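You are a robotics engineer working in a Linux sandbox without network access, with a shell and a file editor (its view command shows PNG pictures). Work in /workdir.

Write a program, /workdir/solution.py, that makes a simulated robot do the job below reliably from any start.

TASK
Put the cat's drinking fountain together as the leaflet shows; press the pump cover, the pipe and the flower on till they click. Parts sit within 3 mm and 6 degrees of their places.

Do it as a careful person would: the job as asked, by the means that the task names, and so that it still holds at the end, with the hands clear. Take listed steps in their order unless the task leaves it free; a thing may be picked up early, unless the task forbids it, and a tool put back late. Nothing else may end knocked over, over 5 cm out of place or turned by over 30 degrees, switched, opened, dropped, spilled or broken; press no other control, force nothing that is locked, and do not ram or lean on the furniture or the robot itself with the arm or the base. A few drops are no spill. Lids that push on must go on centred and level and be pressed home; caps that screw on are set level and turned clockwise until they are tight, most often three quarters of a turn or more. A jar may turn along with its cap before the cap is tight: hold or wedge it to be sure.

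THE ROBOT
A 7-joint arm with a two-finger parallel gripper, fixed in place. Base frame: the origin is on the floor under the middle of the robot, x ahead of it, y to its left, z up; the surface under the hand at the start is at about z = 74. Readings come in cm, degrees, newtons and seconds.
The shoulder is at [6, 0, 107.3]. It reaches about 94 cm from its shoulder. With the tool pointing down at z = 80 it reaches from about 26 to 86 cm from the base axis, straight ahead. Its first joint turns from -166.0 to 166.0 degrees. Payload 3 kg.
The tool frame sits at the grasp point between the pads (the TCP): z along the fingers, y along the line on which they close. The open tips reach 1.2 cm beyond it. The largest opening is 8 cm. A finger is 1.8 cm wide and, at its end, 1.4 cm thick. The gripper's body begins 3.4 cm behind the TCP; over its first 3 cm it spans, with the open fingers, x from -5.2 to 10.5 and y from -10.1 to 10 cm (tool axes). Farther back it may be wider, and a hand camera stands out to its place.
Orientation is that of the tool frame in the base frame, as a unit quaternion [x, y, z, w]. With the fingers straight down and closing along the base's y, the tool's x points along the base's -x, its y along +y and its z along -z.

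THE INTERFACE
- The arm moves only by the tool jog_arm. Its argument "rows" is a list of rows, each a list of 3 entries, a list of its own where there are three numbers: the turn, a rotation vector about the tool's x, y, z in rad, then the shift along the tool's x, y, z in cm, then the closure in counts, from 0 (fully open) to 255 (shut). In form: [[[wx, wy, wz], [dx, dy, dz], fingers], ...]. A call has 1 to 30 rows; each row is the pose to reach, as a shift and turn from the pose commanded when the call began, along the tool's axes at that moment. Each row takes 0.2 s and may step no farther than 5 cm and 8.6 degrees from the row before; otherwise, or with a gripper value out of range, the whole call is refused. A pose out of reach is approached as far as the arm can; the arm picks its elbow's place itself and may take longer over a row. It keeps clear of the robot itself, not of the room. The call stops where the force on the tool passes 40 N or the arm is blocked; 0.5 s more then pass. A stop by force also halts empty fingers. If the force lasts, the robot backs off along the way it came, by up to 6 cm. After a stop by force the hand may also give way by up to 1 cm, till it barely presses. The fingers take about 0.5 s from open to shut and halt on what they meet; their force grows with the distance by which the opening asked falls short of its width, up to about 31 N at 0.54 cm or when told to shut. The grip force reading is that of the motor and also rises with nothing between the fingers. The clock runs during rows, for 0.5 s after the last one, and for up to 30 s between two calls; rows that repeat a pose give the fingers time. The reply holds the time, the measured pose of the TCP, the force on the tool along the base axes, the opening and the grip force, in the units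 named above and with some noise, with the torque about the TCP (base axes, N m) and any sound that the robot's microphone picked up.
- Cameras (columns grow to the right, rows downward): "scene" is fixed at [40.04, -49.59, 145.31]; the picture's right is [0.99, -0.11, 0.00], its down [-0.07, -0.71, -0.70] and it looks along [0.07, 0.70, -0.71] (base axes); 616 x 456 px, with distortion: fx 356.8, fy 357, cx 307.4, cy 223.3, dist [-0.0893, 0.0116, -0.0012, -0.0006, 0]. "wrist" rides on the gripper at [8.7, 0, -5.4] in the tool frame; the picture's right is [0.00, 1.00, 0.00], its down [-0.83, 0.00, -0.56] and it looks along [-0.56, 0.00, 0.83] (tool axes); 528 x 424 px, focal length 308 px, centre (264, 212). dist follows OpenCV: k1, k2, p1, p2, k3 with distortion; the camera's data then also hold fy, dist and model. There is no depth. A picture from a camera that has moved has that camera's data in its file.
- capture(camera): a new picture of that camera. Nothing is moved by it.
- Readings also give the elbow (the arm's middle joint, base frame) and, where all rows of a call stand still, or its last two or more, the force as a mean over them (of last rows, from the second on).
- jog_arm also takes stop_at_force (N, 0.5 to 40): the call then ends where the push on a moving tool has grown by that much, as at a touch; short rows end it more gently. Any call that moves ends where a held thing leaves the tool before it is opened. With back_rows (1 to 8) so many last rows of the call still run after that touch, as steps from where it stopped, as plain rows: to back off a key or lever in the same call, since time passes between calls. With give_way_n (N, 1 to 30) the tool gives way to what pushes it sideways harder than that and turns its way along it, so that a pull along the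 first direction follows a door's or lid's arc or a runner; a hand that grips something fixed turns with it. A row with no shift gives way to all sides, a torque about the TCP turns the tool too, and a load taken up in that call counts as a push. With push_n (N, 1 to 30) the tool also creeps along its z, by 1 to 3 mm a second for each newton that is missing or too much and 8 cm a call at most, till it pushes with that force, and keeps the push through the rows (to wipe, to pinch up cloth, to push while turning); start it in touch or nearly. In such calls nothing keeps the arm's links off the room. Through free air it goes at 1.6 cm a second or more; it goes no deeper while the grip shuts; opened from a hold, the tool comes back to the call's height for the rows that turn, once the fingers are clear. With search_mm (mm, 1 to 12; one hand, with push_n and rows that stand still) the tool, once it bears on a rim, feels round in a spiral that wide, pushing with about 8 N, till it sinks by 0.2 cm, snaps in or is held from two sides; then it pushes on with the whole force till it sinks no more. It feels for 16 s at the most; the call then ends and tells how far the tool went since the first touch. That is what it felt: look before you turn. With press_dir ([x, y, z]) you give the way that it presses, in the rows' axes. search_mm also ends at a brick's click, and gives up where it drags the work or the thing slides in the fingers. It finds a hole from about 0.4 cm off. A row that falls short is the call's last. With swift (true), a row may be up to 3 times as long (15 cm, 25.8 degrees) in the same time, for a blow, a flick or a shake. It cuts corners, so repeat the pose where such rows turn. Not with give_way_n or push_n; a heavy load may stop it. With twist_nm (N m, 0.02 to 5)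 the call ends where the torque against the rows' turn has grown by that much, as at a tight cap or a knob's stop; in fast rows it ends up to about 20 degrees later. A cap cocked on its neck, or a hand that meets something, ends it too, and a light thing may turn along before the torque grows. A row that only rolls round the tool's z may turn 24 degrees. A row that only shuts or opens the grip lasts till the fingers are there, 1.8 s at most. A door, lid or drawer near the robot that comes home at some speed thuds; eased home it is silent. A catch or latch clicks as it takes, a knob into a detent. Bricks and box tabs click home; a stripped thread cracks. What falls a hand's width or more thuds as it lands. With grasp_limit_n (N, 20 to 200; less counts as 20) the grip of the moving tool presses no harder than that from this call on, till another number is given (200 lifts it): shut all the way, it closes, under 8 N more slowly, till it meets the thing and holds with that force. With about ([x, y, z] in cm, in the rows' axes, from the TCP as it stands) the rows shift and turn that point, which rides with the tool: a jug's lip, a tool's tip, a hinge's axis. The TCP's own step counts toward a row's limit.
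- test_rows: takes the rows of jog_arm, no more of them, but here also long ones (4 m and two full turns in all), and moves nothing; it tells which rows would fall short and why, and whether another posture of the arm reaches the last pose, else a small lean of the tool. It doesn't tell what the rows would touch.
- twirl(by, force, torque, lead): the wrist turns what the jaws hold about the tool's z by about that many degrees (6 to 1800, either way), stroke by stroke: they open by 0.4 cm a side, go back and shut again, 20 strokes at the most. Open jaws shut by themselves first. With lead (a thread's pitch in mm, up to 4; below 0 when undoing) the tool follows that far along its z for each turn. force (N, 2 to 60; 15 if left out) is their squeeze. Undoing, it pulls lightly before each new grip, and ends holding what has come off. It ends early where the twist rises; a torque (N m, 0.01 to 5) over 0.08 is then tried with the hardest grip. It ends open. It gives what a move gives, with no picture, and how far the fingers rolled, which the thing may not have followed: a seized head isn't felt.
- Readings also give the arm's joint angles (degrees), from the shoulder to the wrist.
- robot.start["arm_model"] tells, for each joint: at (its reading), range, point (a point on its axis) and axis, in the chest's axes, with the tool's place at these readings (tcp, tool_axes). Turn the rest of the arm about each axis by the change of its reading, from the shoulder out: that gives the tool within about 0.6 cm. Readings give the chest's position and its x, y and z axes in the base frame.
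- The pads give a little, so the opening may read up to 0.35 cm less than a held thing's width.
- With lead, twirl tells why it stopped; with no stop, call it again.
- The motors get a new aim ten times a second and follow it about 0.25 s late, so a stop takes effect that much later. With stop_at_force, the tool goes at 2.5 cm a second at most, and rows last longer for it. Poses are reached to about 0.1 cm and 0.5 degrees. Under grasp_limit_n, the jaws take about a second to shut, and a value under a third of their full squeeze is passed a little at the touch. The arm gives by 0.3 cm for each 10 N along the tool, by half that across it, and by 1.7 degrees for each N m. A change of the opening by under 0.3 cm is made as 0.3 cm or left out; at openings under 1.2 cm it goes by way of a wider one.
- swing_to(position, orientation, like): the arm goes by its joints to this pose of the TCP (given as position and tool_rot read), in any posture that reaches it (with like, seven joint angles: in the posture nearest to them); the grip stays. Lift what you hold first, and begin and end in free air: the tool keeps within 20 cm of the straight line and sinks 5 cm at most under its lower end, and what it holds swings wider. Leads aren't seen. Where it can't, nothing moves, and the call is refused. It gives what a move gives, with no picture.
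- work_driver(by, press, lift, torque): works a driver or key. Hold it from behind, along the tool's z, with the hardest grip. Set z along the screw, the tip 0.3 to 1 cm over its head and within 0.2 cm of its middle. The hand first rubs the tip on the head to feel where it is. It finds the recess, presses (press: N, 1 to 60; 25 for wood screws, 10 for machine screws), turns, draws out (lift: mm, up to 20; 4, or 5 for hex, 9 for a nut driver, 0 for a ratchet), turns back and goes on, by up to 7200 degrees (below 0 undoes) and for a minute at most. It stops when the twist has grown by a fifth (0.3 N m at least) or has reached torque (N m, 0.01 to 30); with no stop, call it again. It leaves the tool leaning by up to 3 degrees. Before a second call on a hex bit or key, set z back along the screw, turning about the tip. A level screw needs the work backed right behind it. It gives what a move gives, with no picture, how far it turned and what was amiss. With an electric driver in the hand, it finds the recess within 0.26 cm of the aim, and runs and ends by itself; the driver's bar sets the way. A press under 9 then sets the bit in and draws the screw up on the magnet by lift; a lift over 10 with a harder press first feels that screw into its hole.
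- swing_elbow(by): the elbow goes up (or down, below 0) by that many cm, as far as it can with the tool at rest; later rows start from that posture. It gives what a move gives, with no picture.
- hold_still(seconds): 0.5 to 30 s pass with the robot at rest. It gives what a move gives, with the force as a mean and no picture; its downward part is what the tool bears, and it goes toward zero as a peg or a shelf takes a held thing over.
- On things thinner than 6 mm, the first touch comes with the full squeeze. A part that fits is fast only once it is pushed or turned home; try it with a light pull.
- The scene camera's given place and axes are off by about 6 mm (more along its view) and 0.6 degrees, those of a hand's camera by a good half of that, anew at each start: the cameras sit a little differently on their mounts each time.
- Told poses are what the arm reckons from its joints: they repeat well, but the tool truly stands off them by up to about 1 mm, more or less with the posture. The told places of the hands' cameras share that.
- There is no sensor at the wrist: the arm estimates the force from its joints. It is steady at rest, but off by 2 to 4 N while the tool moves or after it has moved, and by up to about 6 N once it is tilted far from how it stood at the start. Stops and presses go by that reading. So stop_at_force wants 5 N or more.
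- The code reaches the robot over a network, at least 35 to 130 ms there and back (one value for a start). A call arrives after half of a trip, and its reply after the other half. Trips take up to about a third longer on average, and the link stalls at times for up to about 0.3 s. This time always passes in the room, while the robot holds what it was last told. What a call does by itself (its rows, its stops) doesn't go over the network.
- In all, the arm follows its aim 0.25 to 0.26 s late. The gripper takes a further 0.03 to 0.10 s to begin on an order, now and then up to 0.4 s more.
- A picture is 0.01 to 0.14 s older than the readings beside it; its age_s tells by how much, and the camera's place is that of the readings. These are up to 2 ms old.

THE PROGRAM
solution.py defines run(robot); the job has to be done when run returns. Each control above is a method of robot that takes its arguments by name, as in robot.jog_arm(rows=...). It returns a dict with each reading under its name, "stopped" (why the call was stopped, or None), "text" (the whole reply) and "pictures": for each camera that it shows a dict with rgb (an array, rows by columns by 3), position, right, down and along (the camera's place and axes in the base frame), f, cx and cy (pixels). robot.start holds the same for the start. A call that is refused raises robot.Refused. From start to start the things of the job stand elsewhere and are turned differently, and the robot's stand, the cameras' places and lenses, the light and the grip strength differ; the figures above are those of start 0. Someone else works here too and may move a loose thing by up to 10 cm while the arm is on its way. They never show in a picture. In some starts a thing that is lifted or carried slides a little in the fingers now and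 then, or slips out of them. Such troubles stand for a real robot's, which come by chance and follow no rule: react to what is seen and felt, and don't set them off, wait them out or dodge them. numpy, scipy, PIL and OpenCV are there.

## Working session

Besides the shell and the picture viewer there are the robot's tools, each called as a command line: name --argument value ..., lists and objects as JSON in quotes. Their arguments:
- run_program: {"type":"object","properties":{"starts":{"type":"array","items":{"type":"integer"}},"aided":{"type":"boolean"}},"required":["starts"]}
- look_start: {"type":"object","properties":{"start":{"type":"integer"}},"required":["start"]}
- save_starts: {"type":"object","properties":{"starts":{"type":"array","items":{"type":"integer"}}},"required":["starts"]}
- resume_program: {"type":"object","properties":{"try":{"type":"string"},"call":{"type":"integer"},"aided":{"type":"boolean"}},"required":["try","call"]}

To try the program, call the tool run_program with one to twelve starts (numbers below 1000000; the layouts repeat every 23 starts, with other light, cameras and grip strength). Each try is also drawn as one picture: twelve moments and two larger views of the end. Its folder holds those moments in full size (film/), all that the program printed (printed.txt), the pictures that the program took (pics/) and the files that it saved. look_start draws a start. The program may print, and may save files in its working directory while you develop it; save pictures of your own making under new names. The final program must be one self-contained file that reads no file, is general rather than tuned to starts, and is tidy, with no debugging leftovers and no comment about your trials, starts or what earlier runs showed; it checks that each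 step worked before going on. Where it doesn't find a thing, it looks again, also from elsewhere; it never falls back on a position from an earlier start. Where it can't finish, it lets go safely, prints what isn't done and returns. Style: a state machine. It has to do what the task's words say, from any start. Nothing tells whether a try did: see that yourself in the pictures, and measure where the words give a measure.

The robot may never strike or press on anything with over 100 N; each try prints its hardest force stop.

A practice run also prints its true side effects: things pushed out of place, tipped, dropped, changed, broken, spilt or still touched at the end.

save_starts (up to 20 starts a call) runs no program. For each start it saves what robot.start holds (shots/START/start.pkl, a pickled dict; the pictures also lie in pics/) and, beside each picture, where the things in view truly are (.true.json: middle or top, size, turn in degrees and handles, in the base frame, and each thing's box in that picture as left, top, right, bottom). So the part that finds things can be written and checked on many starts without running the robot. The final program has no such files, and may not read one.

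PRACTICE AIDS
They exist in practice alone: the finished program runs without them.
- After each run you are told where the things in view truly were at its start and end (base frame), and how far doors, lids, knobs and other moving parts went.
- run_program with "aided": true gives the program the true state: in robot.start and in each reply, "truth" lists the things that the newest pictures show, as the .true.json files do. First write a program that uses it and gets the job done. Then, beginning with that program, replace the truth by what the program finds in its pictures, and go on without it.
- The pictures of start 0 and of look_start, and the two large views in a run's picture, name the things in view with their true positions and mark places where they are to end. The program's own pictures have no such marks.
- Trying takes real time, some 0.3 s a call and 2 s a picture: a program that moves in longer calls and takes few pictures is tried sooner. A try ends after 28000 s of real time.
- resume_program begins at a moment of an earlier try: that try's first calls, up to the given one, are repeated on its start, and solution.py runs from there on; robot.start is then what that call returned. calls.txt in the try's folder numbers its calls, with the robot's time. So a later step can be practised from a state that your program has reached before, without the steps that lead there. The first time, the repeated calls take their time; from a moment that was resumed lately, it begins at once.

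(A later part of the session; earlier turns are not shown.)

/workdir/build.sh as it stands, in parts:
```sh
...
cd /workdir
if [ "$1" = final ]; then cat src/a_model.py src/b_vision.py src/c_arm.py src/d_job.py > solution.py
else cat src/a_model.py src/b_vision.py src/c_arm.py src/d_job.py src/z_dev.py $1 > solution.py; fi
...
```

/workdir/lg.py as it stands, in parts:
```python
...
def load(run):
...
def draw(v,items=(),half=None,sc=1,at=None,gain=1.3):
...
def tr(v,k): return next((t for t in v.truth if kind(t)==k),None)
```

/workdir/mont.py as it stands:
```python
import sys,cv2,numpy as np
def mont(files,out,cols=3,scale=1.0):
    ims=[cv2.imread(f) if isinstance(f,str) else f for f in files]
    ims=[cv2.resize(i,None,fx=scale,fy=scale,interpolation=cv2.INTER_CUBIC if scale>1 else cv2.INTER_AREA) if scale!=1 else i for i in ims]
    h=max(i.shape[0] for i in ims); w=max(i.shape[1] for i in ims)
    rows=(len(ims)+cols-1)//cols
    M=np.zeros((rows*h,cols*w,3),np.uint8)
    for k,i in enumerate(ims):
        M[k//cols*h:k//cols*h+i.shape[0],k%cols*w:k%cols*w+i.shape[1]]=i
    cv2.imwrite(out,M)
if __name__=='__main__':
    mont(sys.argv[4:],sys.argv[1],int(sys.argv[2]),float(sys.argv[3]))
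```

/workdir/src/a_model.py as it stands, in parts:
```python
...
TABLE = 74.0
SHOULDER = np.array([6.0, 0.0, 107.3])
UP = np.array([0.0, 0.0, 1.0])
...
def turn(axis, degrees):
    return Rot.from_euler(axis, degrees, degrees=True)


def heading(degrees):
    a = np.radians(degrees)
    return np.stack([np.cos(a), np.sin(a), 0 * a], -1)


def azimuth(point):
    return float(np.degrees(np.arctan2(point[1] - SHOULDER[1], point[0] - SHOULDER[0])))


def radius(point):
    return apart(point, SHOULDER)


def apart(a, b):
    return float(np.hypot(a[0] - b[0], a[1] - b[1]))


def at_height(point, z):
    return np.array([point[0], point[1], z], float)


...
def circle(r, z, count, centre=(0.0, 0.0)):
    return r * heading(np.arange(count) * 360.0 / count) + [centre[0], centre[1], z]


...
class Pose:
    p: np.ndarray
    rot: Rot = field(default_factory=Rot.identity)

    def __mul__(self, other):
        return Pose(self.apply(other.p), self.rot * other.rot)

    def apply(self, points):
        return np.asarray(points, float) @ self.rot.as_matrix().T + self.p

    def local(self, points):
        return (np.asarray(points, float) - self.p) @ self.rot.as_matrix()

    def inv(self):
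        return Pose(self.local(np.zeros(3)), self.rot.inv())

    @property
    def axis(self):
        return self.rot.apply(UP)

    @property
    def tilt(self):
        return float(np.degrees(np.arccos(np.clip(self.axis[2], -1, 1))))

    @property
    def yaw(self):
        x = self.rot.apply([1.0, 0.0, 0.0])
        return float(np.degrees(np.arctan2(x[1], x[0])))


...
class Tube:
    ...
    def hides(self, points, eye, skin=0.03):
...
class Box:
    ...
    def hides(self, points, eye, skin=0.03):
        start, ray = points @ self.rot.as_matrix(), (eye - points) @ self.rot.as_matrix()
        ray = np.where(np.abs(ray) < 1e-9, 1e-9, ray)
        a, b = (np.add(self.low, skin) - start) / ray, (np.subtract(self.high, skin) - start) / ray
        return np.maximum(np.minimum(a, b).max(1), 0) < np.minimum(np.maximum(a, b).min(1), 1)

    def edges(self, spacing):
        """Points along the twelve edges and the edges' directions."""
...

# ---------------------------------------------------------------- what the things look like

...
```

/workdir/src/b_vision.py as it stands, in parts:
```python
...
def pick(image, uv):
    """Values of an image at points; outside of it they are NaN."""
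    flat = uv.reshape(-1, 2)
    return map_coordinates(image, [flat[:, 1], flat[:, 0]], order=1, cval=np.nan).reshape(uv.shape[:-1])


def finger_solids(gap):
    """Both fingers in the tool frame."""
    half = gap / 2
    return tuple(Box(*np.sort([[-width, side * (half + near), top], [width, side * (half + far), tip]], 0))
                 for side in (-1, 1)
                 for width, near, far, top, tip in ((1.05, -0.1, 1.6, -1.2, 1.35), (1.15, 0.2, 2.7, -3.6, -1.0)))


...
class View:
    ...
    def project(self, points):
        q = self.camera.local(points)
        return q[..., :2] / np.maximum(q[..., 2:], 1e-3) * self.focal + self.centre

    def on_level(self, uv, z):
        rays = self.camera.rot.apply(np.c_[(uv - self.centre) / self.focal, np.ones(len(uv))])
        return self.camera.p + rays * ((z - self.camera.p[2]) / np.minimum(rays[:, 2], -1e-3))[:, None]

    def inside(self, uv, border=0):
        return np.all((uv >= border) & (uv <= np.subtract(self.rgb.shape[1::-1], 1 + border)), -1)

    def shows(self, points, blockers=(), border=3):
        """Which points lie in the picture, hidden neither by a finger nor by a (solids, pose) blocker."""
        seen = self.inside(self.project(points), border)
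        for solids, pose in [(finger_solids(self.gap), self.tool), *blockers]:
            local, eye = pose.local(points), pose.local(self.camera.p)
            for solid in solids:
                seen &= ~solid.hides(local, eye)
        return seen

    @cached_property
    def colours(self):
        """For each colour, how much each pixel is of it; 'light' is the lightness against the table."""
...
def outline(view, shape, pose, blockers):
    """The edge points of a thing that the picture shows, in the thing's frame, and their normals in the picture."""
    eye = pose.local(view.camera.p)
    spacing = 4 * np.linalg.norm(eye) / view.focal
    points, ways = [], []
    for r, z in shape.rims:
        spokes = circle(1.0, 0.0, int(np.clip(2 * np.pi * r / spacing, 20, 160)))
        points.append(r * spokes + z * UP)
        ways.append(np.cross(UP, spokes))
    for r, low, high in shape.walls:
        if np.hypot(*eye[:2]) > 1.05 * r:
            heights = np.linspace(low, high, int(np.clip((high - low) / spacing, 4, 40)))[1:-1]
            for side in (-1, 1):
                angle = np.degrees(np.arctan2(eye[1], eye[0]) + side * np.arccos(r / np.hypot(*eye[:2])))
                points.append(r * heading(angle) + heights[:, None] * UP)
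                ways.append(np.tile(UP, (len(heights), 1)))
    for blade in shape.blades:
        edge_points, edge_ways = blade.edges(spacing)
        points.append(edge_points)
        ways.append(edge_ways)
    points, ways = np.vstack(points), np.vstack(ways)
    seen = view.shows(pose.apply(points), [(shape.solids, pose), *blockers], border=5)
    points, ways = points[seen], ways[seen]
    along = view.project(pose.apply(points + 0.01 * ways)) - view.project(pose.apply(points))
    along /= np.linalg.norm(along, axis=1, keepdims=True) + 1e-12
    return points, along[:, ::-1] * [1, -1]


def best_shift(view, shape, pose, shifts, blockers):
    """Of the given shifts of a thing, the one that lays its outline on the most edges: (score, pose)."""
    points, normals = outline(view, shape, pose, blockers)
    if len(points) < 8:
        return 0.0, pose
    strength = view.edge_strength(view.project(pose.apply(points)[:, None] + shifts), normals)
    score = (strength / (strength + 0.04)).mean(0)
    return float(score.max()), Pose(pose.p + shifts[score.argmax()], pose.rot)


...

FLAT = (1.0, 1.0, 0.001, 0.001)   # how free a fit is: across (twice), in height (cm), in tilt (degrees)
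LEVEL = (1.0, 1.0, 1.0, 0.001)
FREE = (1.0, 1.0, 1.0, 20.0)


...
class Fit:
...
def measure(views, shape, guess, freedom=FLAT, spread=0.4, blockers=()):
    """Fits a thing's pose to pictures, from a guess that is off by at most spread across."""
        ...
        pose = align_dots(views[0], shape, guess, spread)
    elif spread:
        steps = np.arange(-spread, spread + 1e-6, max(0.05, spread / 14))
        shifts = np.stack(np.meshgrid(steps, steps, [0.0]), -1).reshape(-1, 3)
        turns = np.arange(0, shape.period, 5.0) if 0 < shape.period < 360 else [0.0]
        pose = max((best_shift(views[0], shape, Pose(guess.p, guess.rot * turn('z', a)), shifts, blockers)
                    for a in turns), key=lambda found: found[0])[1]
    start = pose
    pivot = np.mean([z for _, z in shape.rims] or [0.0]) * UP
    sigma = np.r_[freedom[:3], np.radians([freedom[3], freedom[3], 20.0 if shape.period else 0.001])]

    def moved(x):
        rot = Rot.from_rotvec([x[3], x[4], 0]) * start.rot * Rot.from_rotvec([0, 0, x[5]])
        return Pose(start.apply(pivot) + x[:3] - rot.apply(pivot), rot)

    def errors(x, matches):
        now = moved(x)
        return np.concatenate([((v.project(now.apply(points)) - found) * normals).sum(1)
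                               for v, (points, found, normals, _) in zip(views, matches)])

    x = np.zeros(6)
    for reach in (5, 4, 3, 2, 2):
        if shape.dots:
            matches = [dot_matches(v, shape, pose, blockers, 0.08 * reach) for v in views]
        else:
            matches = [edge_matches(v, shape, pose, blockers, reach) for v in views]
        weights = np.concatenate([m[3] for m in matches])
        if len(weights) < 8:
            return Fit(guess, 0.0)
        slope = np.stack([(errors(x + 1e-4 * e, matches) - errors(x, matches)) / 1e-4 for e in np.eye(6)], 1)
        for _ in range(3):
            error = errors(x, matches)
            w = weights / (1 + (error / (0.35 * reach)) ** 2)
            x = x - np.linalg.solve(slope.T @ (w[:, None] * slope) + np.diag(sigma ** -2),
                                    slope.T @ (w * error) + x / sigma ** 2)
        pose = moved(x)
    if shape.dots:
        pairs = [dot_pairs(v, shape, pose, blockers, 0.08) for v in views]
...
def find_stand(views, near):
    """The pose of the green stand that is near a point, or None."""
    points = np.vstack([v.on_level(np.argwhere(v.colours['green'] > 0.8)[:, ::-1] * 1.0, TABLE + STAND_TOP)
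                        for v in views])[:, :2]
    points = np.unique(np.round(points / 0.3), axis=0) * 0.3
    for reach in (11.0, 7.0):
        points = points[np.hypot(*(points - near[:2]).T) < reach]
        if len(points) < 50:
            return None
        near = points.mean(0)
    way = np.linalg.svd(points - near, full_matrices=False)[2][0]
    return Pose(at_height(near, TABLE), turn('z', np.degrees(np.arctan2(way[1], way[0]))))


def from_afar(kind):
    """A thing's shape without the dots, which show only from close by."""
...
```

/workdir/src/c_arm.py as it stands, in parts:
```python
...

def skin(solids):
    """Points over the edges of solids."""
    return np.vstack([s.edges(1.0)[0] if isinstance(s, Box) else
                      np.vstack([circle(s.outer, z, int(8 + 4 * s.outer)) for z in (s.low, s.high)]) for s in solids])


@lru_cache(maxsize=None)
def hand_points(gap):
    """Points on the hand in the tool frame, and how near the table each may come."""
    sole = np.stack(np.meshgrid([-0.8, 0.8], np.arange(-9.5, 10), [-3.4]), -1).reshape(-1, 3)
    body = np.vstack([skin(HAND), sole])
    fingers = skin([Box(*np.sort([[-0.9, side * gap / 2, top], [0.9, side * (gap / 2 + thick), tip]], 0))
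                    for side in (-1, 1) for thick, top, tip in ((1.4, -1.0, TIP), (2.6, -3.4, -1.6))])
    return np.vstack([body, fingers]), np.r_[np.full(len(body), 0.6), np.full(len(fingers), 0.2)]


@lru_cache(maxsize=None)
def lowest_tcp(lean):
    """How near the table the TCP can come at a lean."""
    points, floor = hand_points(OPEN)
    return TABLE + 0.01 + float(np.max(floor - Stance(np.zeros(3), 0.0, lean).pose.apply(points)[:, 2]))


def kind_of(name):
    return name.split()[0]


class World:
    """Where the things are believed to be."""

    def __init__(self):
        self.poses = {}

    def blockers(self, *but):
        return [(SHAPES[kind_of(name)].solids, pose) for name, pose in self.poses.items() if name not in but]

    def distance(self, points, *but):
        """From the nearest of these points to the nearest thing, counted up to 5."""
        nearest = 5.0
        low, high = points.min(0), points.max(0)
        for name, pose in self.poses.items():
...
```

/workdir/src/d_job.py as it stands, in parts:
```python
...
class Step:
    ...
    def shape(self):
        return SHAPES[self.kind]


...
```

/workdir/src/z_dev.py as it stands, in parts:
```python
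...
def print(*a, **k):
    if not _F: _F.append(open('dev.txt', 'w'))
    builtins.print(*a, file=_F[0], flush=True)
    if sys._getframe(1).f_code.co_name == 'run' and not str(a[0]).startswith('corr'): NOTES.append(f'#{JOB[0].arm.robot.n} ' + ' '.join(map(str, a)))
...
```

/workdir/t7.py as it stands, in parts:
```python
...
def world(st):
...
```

View /workdir/pics/m.png

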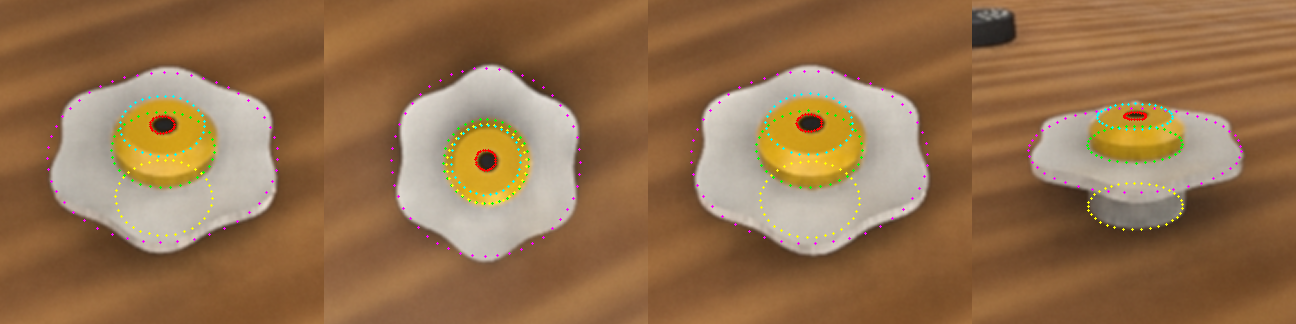

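```bash
cd /workdir; cp -r src src_old; python - <<'EOF'
import re
s=open('src/a_model.py').read()
i=s.index('# ---------------------------------------------------------------- what the things look like')
s=s[:i]+'''def skin(solids):
    """Points over the edges and walls of solids."""
    return np.vstack([s.edges(1.0)[0] if isinstance(s, Box) else
                      np.vstack([circle(s.outer, z, 4 * int(2 + s.outer))
                                 for z in np.linspace(s.low, s.high, 2 + int((s.high - s.low) / 1.5))])
                      for s in solids])


def hidden(points, eye, blockers):
    """Which points a (solids, pose) blocker hides from an eye."""
    covered = np.zeros(len(points), bool)
    for solids, pose in blockers:
        local_points, local_eye = pose.local(points), pose.local(eye)
        for solid in solids:
            covered |= solid.hides(local_points, local_eye)
    return covered


# ---------------------------------------------------------------- what the things look like

@dataclass(frozen=True)
class Shape:
    solids: tuple          # Tubes and Boxes that make up the thing
    rims: tuple = ()       # (r, z): circles that show as edges
    petals: tuple = ()     # (r, z, swell): rims that swell and shrink once in each period
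    walls: tuple = ()      # (r, low, high): round walls whose outline shows
    blades: tuple = ()     # Boxes whose edges show
    dots: tuple = ()       # printed holes, as points
    period: float = 0.0    # the turn after which it looks the same; 0 for a round thing
    patches: tuple = ()    # (r, z, arc facing the camera, colour, lightness against the table or None)
    surround: tuple = ()   # (r, z near, z far): the outline round which the table shows
    rests: tuple = (0,)    # the tilts at which it can rest, upright first
    steady: float = 5.0    # from up to this tilt it settles upright

    @cached_property
    def points(self):
        return skin(self.solids)

    @cached_property
    def middle(self):
        return self.points[:, 2].max() / 2 * UP

    @cached_property
    def size(self):
        return float(np.linalg.norm(self.points - self.middle, axis=1).max())

    def foot_height(self, tilts):
        """How high its foot is over what it touches when it is tilted so far."""
        tilts = np.radians(tilts)[..., None]
        return (np.hypot(*self.points[:, :2].T) * np.sin(tilts) - self.points[:, 2] * np.cos(tilts)).max(-1)

    def resting(self, place, tilt=0.0, yaw=0.0):
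        """Its pose when it rests with its middle over a place and its head towards yaw."""
        rot = Rot.from_euler('ZY', [yaw, tilt], degrees=True)
        return Pose(at_height(place - rot.apply(self.middle), place[2] + self.foot_height(tilt)), rot)


VANES = tuple(Box((-1.05, -0.08, 2.2), (1.05, 0.08, 3.2), turn('z', a)) for a in (0, 60, 120))
WELL_OFFSET = 4.6
STAND_TOP = 0.6
CARD = Box((-21.0, 0.0, -0.2), (21.0, 29.7, 0.0), turn('x', 63.1))

SHAPES = {
    'basin': Shape(
        (Tube(8.99, 8.38, 0, 7.7), Tube(8.89, 8.48, 7.7, 7.8), Tube(8.9, 0, 0, 0.6), Tube(8.9, 7.79, 0, 5.62),
         Tube(2.3, 1.9, 0.6, 1.4)),
        rims=((8.99, 7.7), (8.38, 7.7)),
        patches=((8.3, 7.8, 360, 'blue', None), (7.0, 7.8, 360, 'blue', None)),
        surround=(9.9, 0, 7.8)),
    'pump': Shape(
        (Tube(1.78, 0.72, 0.92, 2.83), Tube(1.72, 0, 0, 0.92), Tube(1.2, 0.72, 2.83, 3.15)),
        rims=((1.78, 2.83), (1.72, 0.04), (0.72, 3.15), (1.2, 3.15), (1.78, 0.92)), walls=((1.77, 0.5, 2.8),),
        patches=((1.4, 2.8, 360, 'plain', -0.7), (0.4, 3.1, 360, 'plain', -1.5), (1.7, 0.8, 120, 'plain', -0.8)),
        surround=(2.2, 0, 2.9), rests=(0, 90, 180), steady=12.0),
    'impeller': Shape(
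        (Tube(0.65, 0, 0, 1.9), Tube(0.28, 0, 1.9, 3.2)) + VANES,
        rims=((0.65, 0.0),), walls=((0.65, 0, 1.9),), blades=VANES, period=60.0,
        patches=((0.3, 3.0, 360, 'yellow', None), (0.6, 2.8, 360, 'yellow', None), (0.3, 0.4, 120, 'any', -0.8)),
        surround=(1.45, 0.3, 3.0), rests=(0, 80, 180), steady=4.0),
    'cover': Shape(
        (Tube(1.8, 0, 0, 1.82), Tube(1.7, 0, 1.82, 1.9), Tube(0.48, 0, 1.9, 3.09)),
        rims=((1.8, 1.82), (1.81, 0.02), (0.27, 3.09)), walls=((1.8, 0, 1.82), (0.48, 1.9, 3.0)),
        patches=((1.4, 1.9, 360, 'plain', 0.1), (0.8, 1.9, 360, 'plain', 0.1), (1.7, 0.6, 120, 'plain', -0.15)),
        surround=(2.2, 0, 2.0), rests=(0, 90, 137), steady=12.0),
    'ring': Shape(
        (Tube(2.8, 1.87, 0.14, 2.02), Tube(2.55, 2.1, 0, 2.2)),
        rims=((2.8, 2.02), (1.87, 2.02), (2.81, 0.14), (1.87, 0.12)), walls=((2.8, 0.1, 2.0),),
        patches=((2.3, 2.2, 360, 'blue', None), (2.6, 0.8, 120, 'blue', None)),
        surround=(3.1, 0, 2.2), rests=(0, 90), steady=15.0),
    'pipe': Shape(
        (Tube(0.8, 0.53, 0, 6.16),),
        rims=((0.8, 6.16), (0.52, 6.13), (0.81, 0.03), (0.52, 0.03)), walls=((0.8, 0, 6.2),),
        patches=((0.4, 0.8, 120, 'plain', 0.3), (0.4, 2.5, 120, 'plain', 0.45), (0.4, 4.4, 120, 'plain', 0.45)),
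        surround=(1.2, 0, 6.2), rests=(0, 90), steady=2.5),
    'tray': Shape(
        (Tube(8.27, 7.85, 0, 1.2), Tube(8.27, 0.85, 0, 0.4), Tube(1.38, 0.85, 0, 2.0)),
        rims=((8.27, 1.2), (8.27, 0.0), (0.85, 2.0)), period=180.0,
        dots=(np.delete(circle(7.0, 0.41, 24), [0, 12], 0),
              circle(1.2, 0.41, 8, (WELL_OFFSET, 0)), circle(1.2, 0.41, 8, (-WELL_OFFSET, 0))),
        patches=((7.8, 1.2, 360, 'plain', 0.5), (5.5, 0.4, 360, 'plain', 0.55), (2.5, 0.4, 360, 'plain', 0.55)),
        surround=(8.65, 0, 1.2)),
    'filter': Shape(
        (Tube(2.19, 0, 0.07, 1.39), Tube(2.05, 0, 0, 1.5)),
        rims=((2.19, 1.39), (2.19, 0.07)), walls=((2.19, 0, 1.4),),
        patches=((1.75, 1.5, 360, 'plain', -0.2), (1.1, 1.5, 360, 'plain', -0.1), (2.1, 0.6, 120, 'plain', -0.85)),
        surround=(2.55, 0, 1.5), rests=(0, 90), steady=15.0),
    'dish': Shape(
        (Tube(8.9, 0.9, 0.5, 0.9), Tube(8.9, 8.5, 0.5, 1.4), Tube(1.5, 0.9, 0, 2.8)),
        rims=((8.9, 1.4),), period=18.0, dots=(circle(7.4, 0.9, 20),),
        patches=((8.4, 1.0, 360, 'plain', None), (5.5, 0.9, 360, 'plain', None), (3.0, 0.9, 360, 'plain', None)),
        surround=(9.4, 0.4, 1.4)),
    'flower': Shape(
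        (Tube(1.2, 0.83, 0, 1.4), Tube(2.45, 0, 1.4, 1.65), Tube(1.15, 0, 1.65, 2.1), Tube(0.9, 0, 2.1, 2.4)),
        rims=((0.26, 2.4), (1.15, 1.7), (1.15, 2.08), (1.2, 0.0)), petals=((2.47, 1.65, 0.19),), period=60.0,
        patches=((0.7, 2.3, 360, 'yellow', None), (1.8, 1.7, 360, 'plain', 0.55)),
        surround=(2.9, 1.0, 1.7), rests=(0, 44), steady=8.0),
    'stand': Shape((Box((-6.0, -2.5, 0.0), (6.0, 2.5, STAND_TOP)), Box((-5.2, -1.6, 0.0), (5.2, 1.6, 2.2)))),
    'leaflet': Shape((CARD, Box((-14.0, 7.0, 0.0), (14.0, 19.3, 13.0))), blades=(CARD,), period=360.0),
}
'''
s=s.replace('''    @property
    def yaw(self):
        x = self.rot.apply([1.0, 0.0, 0.0])
        return float(np.degrees(np.arctan2(x[1], x[0])))
''','''    @property
    def yaw(self):
        return bearing(self.rot.apply([1.0, 0.0, 0.0]))

    def shifted(self, shift):
        return Pose(self.p + shift, self.rot)

    def turned_from(self, other):
        """The angle between this pose's axis and the other's."""
        return float(np.degrees(np.arccos(np.clip(self.axis @ other.axis, -1, 1))))
''')
s=s.replace('''def azimuth(point):
    return float(np.degrees(np.arctan2(point[1] - SHOULDER[1], point[0] - SHOULDER[0])))
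''','''def bearing(way):
    return float(np.degrees(np.arctan2(way[1], way[0])))


def unit(way):
    return way / (np.linalg.norm(way) + 1e-12)


def azimuth(point):
    return bearing(point - SHOULDER)
''')
open('src/a_model.py','w').write(s)

s=open('src/b_vision.py').read()
s=s.replace('''        seen = self.inside(self.project(points), border)
        for solids, pose in [(finger_solids(self.gap), self.tool), *blockers]:
            local, eye = pose.local(points), pose.local(self.camera.p)
            for solid in solids:
                seen &= ~solid.hides(local, eye)
        return seen
''','''        covered = hidden(points, self.camera.p, [(finger_solids(self.gap), self.tool), *blockers])
        return self.inside(self.project(points), border) & ~covered
''')
s=s.replace('''    for r, low, high in shape.walls:
        if np.hypot(*eye[:2]) > 1.05 * r:
            heights = np.linspace(low, high, int(np.clip((high - low) / spacing, 4, 40)))[1:-1]
            for side in (-1, 1):
                angle = np.degrees(np.arctan2(eye[1], eye[0]) + side * np.arccos(r / np.hypot(*eye[:2])))
''','''    for r, z, swell in shape.petals:
        angles = np.arange(0.0, 360.0, 5.0)
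        curve = (r + swell * np.cos(2 * np.pi * angles / shape.period))[:, None] * heading(angles) + z * UP
        points.append(curve)
        ways.append(np.roll(curve, -1, 0) - np.roll(curve, 1, 0))
    for r, low, high in shape.walls:
        if np.hypot(*eye[:2]) > 1.05 * r:
            heights = np.linspace(low, high, int(np.clip((high - low) / spacing, 4, 40)))[1:-1]
            for side in (-1, 1):
                angle = bearing(eye) + side * np.degrees(np.arccos(r / np.hypot(*eye[:2])))
''')
s=s.replace("Pose(pose.p + shifts[score.argmax()], pose.rot)","pose.shifted(shifts[score.argmax()])")
s=s.replace('''    pivot = np.mean([z for _, z in shape.rims] or [0.0]) * UP
    sigma = np.r_[freedom[:3], np.radians([freedom[3], freedom[3], 20.0 if shape.period else 0.001])]

    def moved(x):
        rot = Rot.from_rotvec([x[3], x[4], 0]) * start.rot * Rot.from_rotvec([0, 0, x[5]])
        return Pose(start.apply(pivot) + x[:3] - rot.apply(pivot), rot)
''','''    across, height, tilt = freedom
    swivel = 20.0 if 10 < guess.tilt < 170 else 0.001
    sigma = np.r_[across, across, height, np.radians([tilt, tilt, swivel, 20.0 if shape.period else 0.001])]

    def moved(x):
        rot = Rot.from_rotvec(x[3:6]) * start.rot * Rot.from_rotvec(x[6] * UP)
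        return Pose(start.apply(shape.middle) + x[:3] - rot.apply(shape.middle), rot)
''')
s=s.replace("x = np.zeros(6)\n    for reach","x = np.zeros(7)\n    for reach").replace("for e in np.eye(6)], 1)","for e in np.eye(7)], 1)")
s=s.replace('''FLAT = (1.0, 1.0, 0.001, 0.001)   # how free a fit is: across (twice), in height (cm), in tilt (degrees)
LEVEL = (1.0, 1.0, 1.0, 0.001)
FREE = (1.0, 1.0, 1.0, 20.0)
''','''FLAT = (1.0, 0.001, 0.001)   # how free a fit is: across (cm), in height (cm), in tilt (degrees)
FREE = (1.0, 1.0, 20.0)
''')
s=s.replace("np.degrees(np.arctan2(way[1], way[0]))))\n\n\ndef from_afar","bearing(way)))\n\n\ndef from_afar")
s+='''

# ---------------------------------------------------------------- finding a part that may have tumbled

class Patch:
    """A square of a picture round a place, with the evidence of each pixel for something on the table."""
    HALF = 36

    def __init__(self, view, centre, reach, blockers):
        self.view = view
        self.cell = reach / self.HALF
        steps = np.arange(-self.HALF, self.HALF + 1) * self.cell * view.focal / view.camera.local(centre)[2]
        self.pixels = view.project(centre) + np.stack(np.meshgrid(steps, steps), -1)
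        self.ground = view.on_level(self.pixels.reshape(-1, 2), TABLE)
        known = self.cover(blockers)
        free = cv2.dilate(known, np.ones((3, 3))) == 0
        self.evidence = (np.nan_to_num(1 - 2 * pick(view.colours['ground'], self.pixels)) * free).astype(np.float32)

    def cover(self, blockers):
        return hidden(self.ground, self.view.camera.p, blockers).reshape(self.pixels.shape[:2]).astype(np.float32)

    def match(self, shape, pose):
        """The shift of a thing that covers the most evidence: (score, pose)."""
        scores = cv2.filter2D(self.evidence, -1, self.cover([(shape.solids, pose)]), borderType=cv2.BORDER_CONSTANT)
        best = np.unravel_index(scores.argmax(), scores.shape)
        ends = self.view.on_level(np.array([self.pixels[self.HALF, self.HALF], self.pixels[best]]),
                                  pose.apply(shape.middle)[2])
        return float(scores.max()), pose.shifted(ends[1] - ends[0])

    def overlap(self, shape, pose):
        """How well a thing's silhouette agrees with the evidence, 0 to 1."""
        cover = self.cover([(shape.solids, pose)])
        band = cv2.dilate(cover, np.ones((2 * round(0.6 / self.cell) + 1,) * 2)) - cover
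        thing, table = np.maximum(self.evidence, 0), np.maximum(-self.evidence, 0)
        right = (cover * thing).sum() + 20
        return float(right / (right + (cover * table).sum() + (band * thing).sum()))


def confirm(view, shape, guess, spread, blockers):
    """Measures a resting thing; the support counts its silhouette as well as its edges."""
    fit = measure([view], shape, guess, spread=spread, blockers=blockers)
    centre = fit.pose.apply(shape.middle)
    if not view.shows(centre[None], border=0)[0]:
        return Fit(guess, 0.0)
    return Fit(fit.pose, fit.support * Patch(view, centre, 1.2 * shape.size + 1, blockers).overlap(shape, fit.pose))


def recognise(view, shape, place, blockers):
    """The best fit of a thing that rests near a place, whichever way up."""
    patch = Patch(view, shape.resting(place).apply(shape.middle), 1.2 * shape.size + 1.5, blockers)
    guesses = []
    for tilt in shape.rests:
        yaws = range(0, 360, 15) if tilt % 180 else [0]
        matches = sorted((patch.match(shape, shape.resting(place, tilt, yaw)) for yaw in yaws), key=lambda m: -m[0])
        guesses += [pose for _, pose in matches[:6]]
    return max((confirm(view, shape, guess, 0.5 if shape.size < 5 else 1.5, blockers) for guess in guesses),
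               key=lambda fit: fit.support)


def strays(view, shape, blockers):
    """The places on the table at which something of about a thing's size shows that no known thing explains."""
    pixels = np.stack(np.meshgrid(np.arange(0.0, view.rgb.shape[1], 2), np.arange(0.0, view.rgb.shape[0], 2)), -1)
    ground = view.on_level(pixels.reshape(-1, 2), TABLE)
    known = hidden(ground, view.camera.p, blockers).reshape(pixels.shape[:2]).astype(np.uint8)
    mask = (view.colours['ground'][::2, ::2] < 0.5) & (cv2.dilate(known, np.ones((5, 5))) == 0)
    count, labels = cv2.connectedComponents(cv2.morphologyEx(mask.astype(np.uint8), cv2.MORPH_OPEN, np.ones((3, 3))))
    places = []
    for i in range(1, count):
        middle = view.on_level(pixels[labels == i].mean(0)[None], TABLE + min(1.2, shape.middle[2]))[0]
        area = (labels == i).sum() * (2 * view.camera.local(middle)[2] / view.focal) ** 2
        if radius(middle) < 100 and 0.15 < area / shape.size ** 2 < 6:
            places.append(at_height(middle, TABLE))
    return places
'''
open('src/b_vision.py','w').write(s)
EOF
cat > t9.py <<'EOF'
from lg import *
ims=[]
for run,k in (('021_start4','pump'),('021_start7','impeller'),('021_start8','impeller')):
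    L,V=load(run); c=0
    for n,v in V.items():
        t=tr(v,k)
        if t and t['tilt']>50 and n not in (56,58,60,67,69,97,99,101,108,110,112,114,81,84,86,89,118,121,123,125,127):
            bl=v.world.blockers(k,'stand'); t0=time.time(); S=strays(v,SHAPES[k],bl); t1=time.time()
            out=[]
            for p in S:
                f=recognise(v,SHAPES[k],p,bl); m=f.pose.apply(SHAPES[k].middle)
                out.append(f'{m-t["centre"]} sup {f.support:.2f} tilt {f.pose.tilt:.0f} hd {bearing(f.pose.axis):.0f}')
                if apart(m,t['centre'])<2: d=np.linalg.norm(m-v.camera.p); h=int(3.2*308/d); ims.append(draw(v,[(k,f.pose)],half=h,sc=130/h,at=m))
            print(run,n,f'{t1-t0:.1f}s {time.time()-t1:.1f}s',out)
mont(ims[:10],'pics/m.png',5)
EOF
python t9.py
```

```text
021_start4 51 1.1s 1.1s ['[ 0.16 -0.27 -0.02] sup 0.73 tilt 90 hd -69']
021_start4 54 0.4s 2.1s ['[ 0.06 -0.07 -0.02] sup 0.71 tilt 90 hd -70', '[13.28 -3.63 -0.02] sup 0.48 tilt 90 hd -52']
021_start4 64 0.4s 1.0s ['[ 0.14 -0.24 -0.02] sup 0.62 tilt 90 hd -71']
021_start4 75 0.5s 1.1s ['[ 0.05 -0.04 -0.02] sup 0.62 tilt 90 hd -71']
021_start7 92 0.4s 1.7s ['[0.06 0.08 0.03] sup 0.55 tilt 80 hd -94']
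021_start7 95 0.4s 2.1s ['[0.08 0.02 0.03] sup 0.59 tilt 80 hd -96']
021_start7 105 0.4s 3.4s ['[0.03 0.1  0.03] sup 0.55 tilt 80 hd -94', '[0.02 0.1  0.03] sup 0.54 tilt 80 hd -94']
021_start8 87 0.4s 3.9s ['[-8.16 -9.05  0.03] sup 0.17 tilt 80 hd -40', '[-2.37 -7.33  0.03] sup 0.23 tilt 80 hd -176']
021_start8 93 0.5s 1.8s ['[-0.01  0.02  0.03] sup 0.49 tilt 80 hd -166']
021_start8 100 0.5s 2.1s ['[0.08 0.05 0.03] sup 0.58 tilt 80 hd -166']
```

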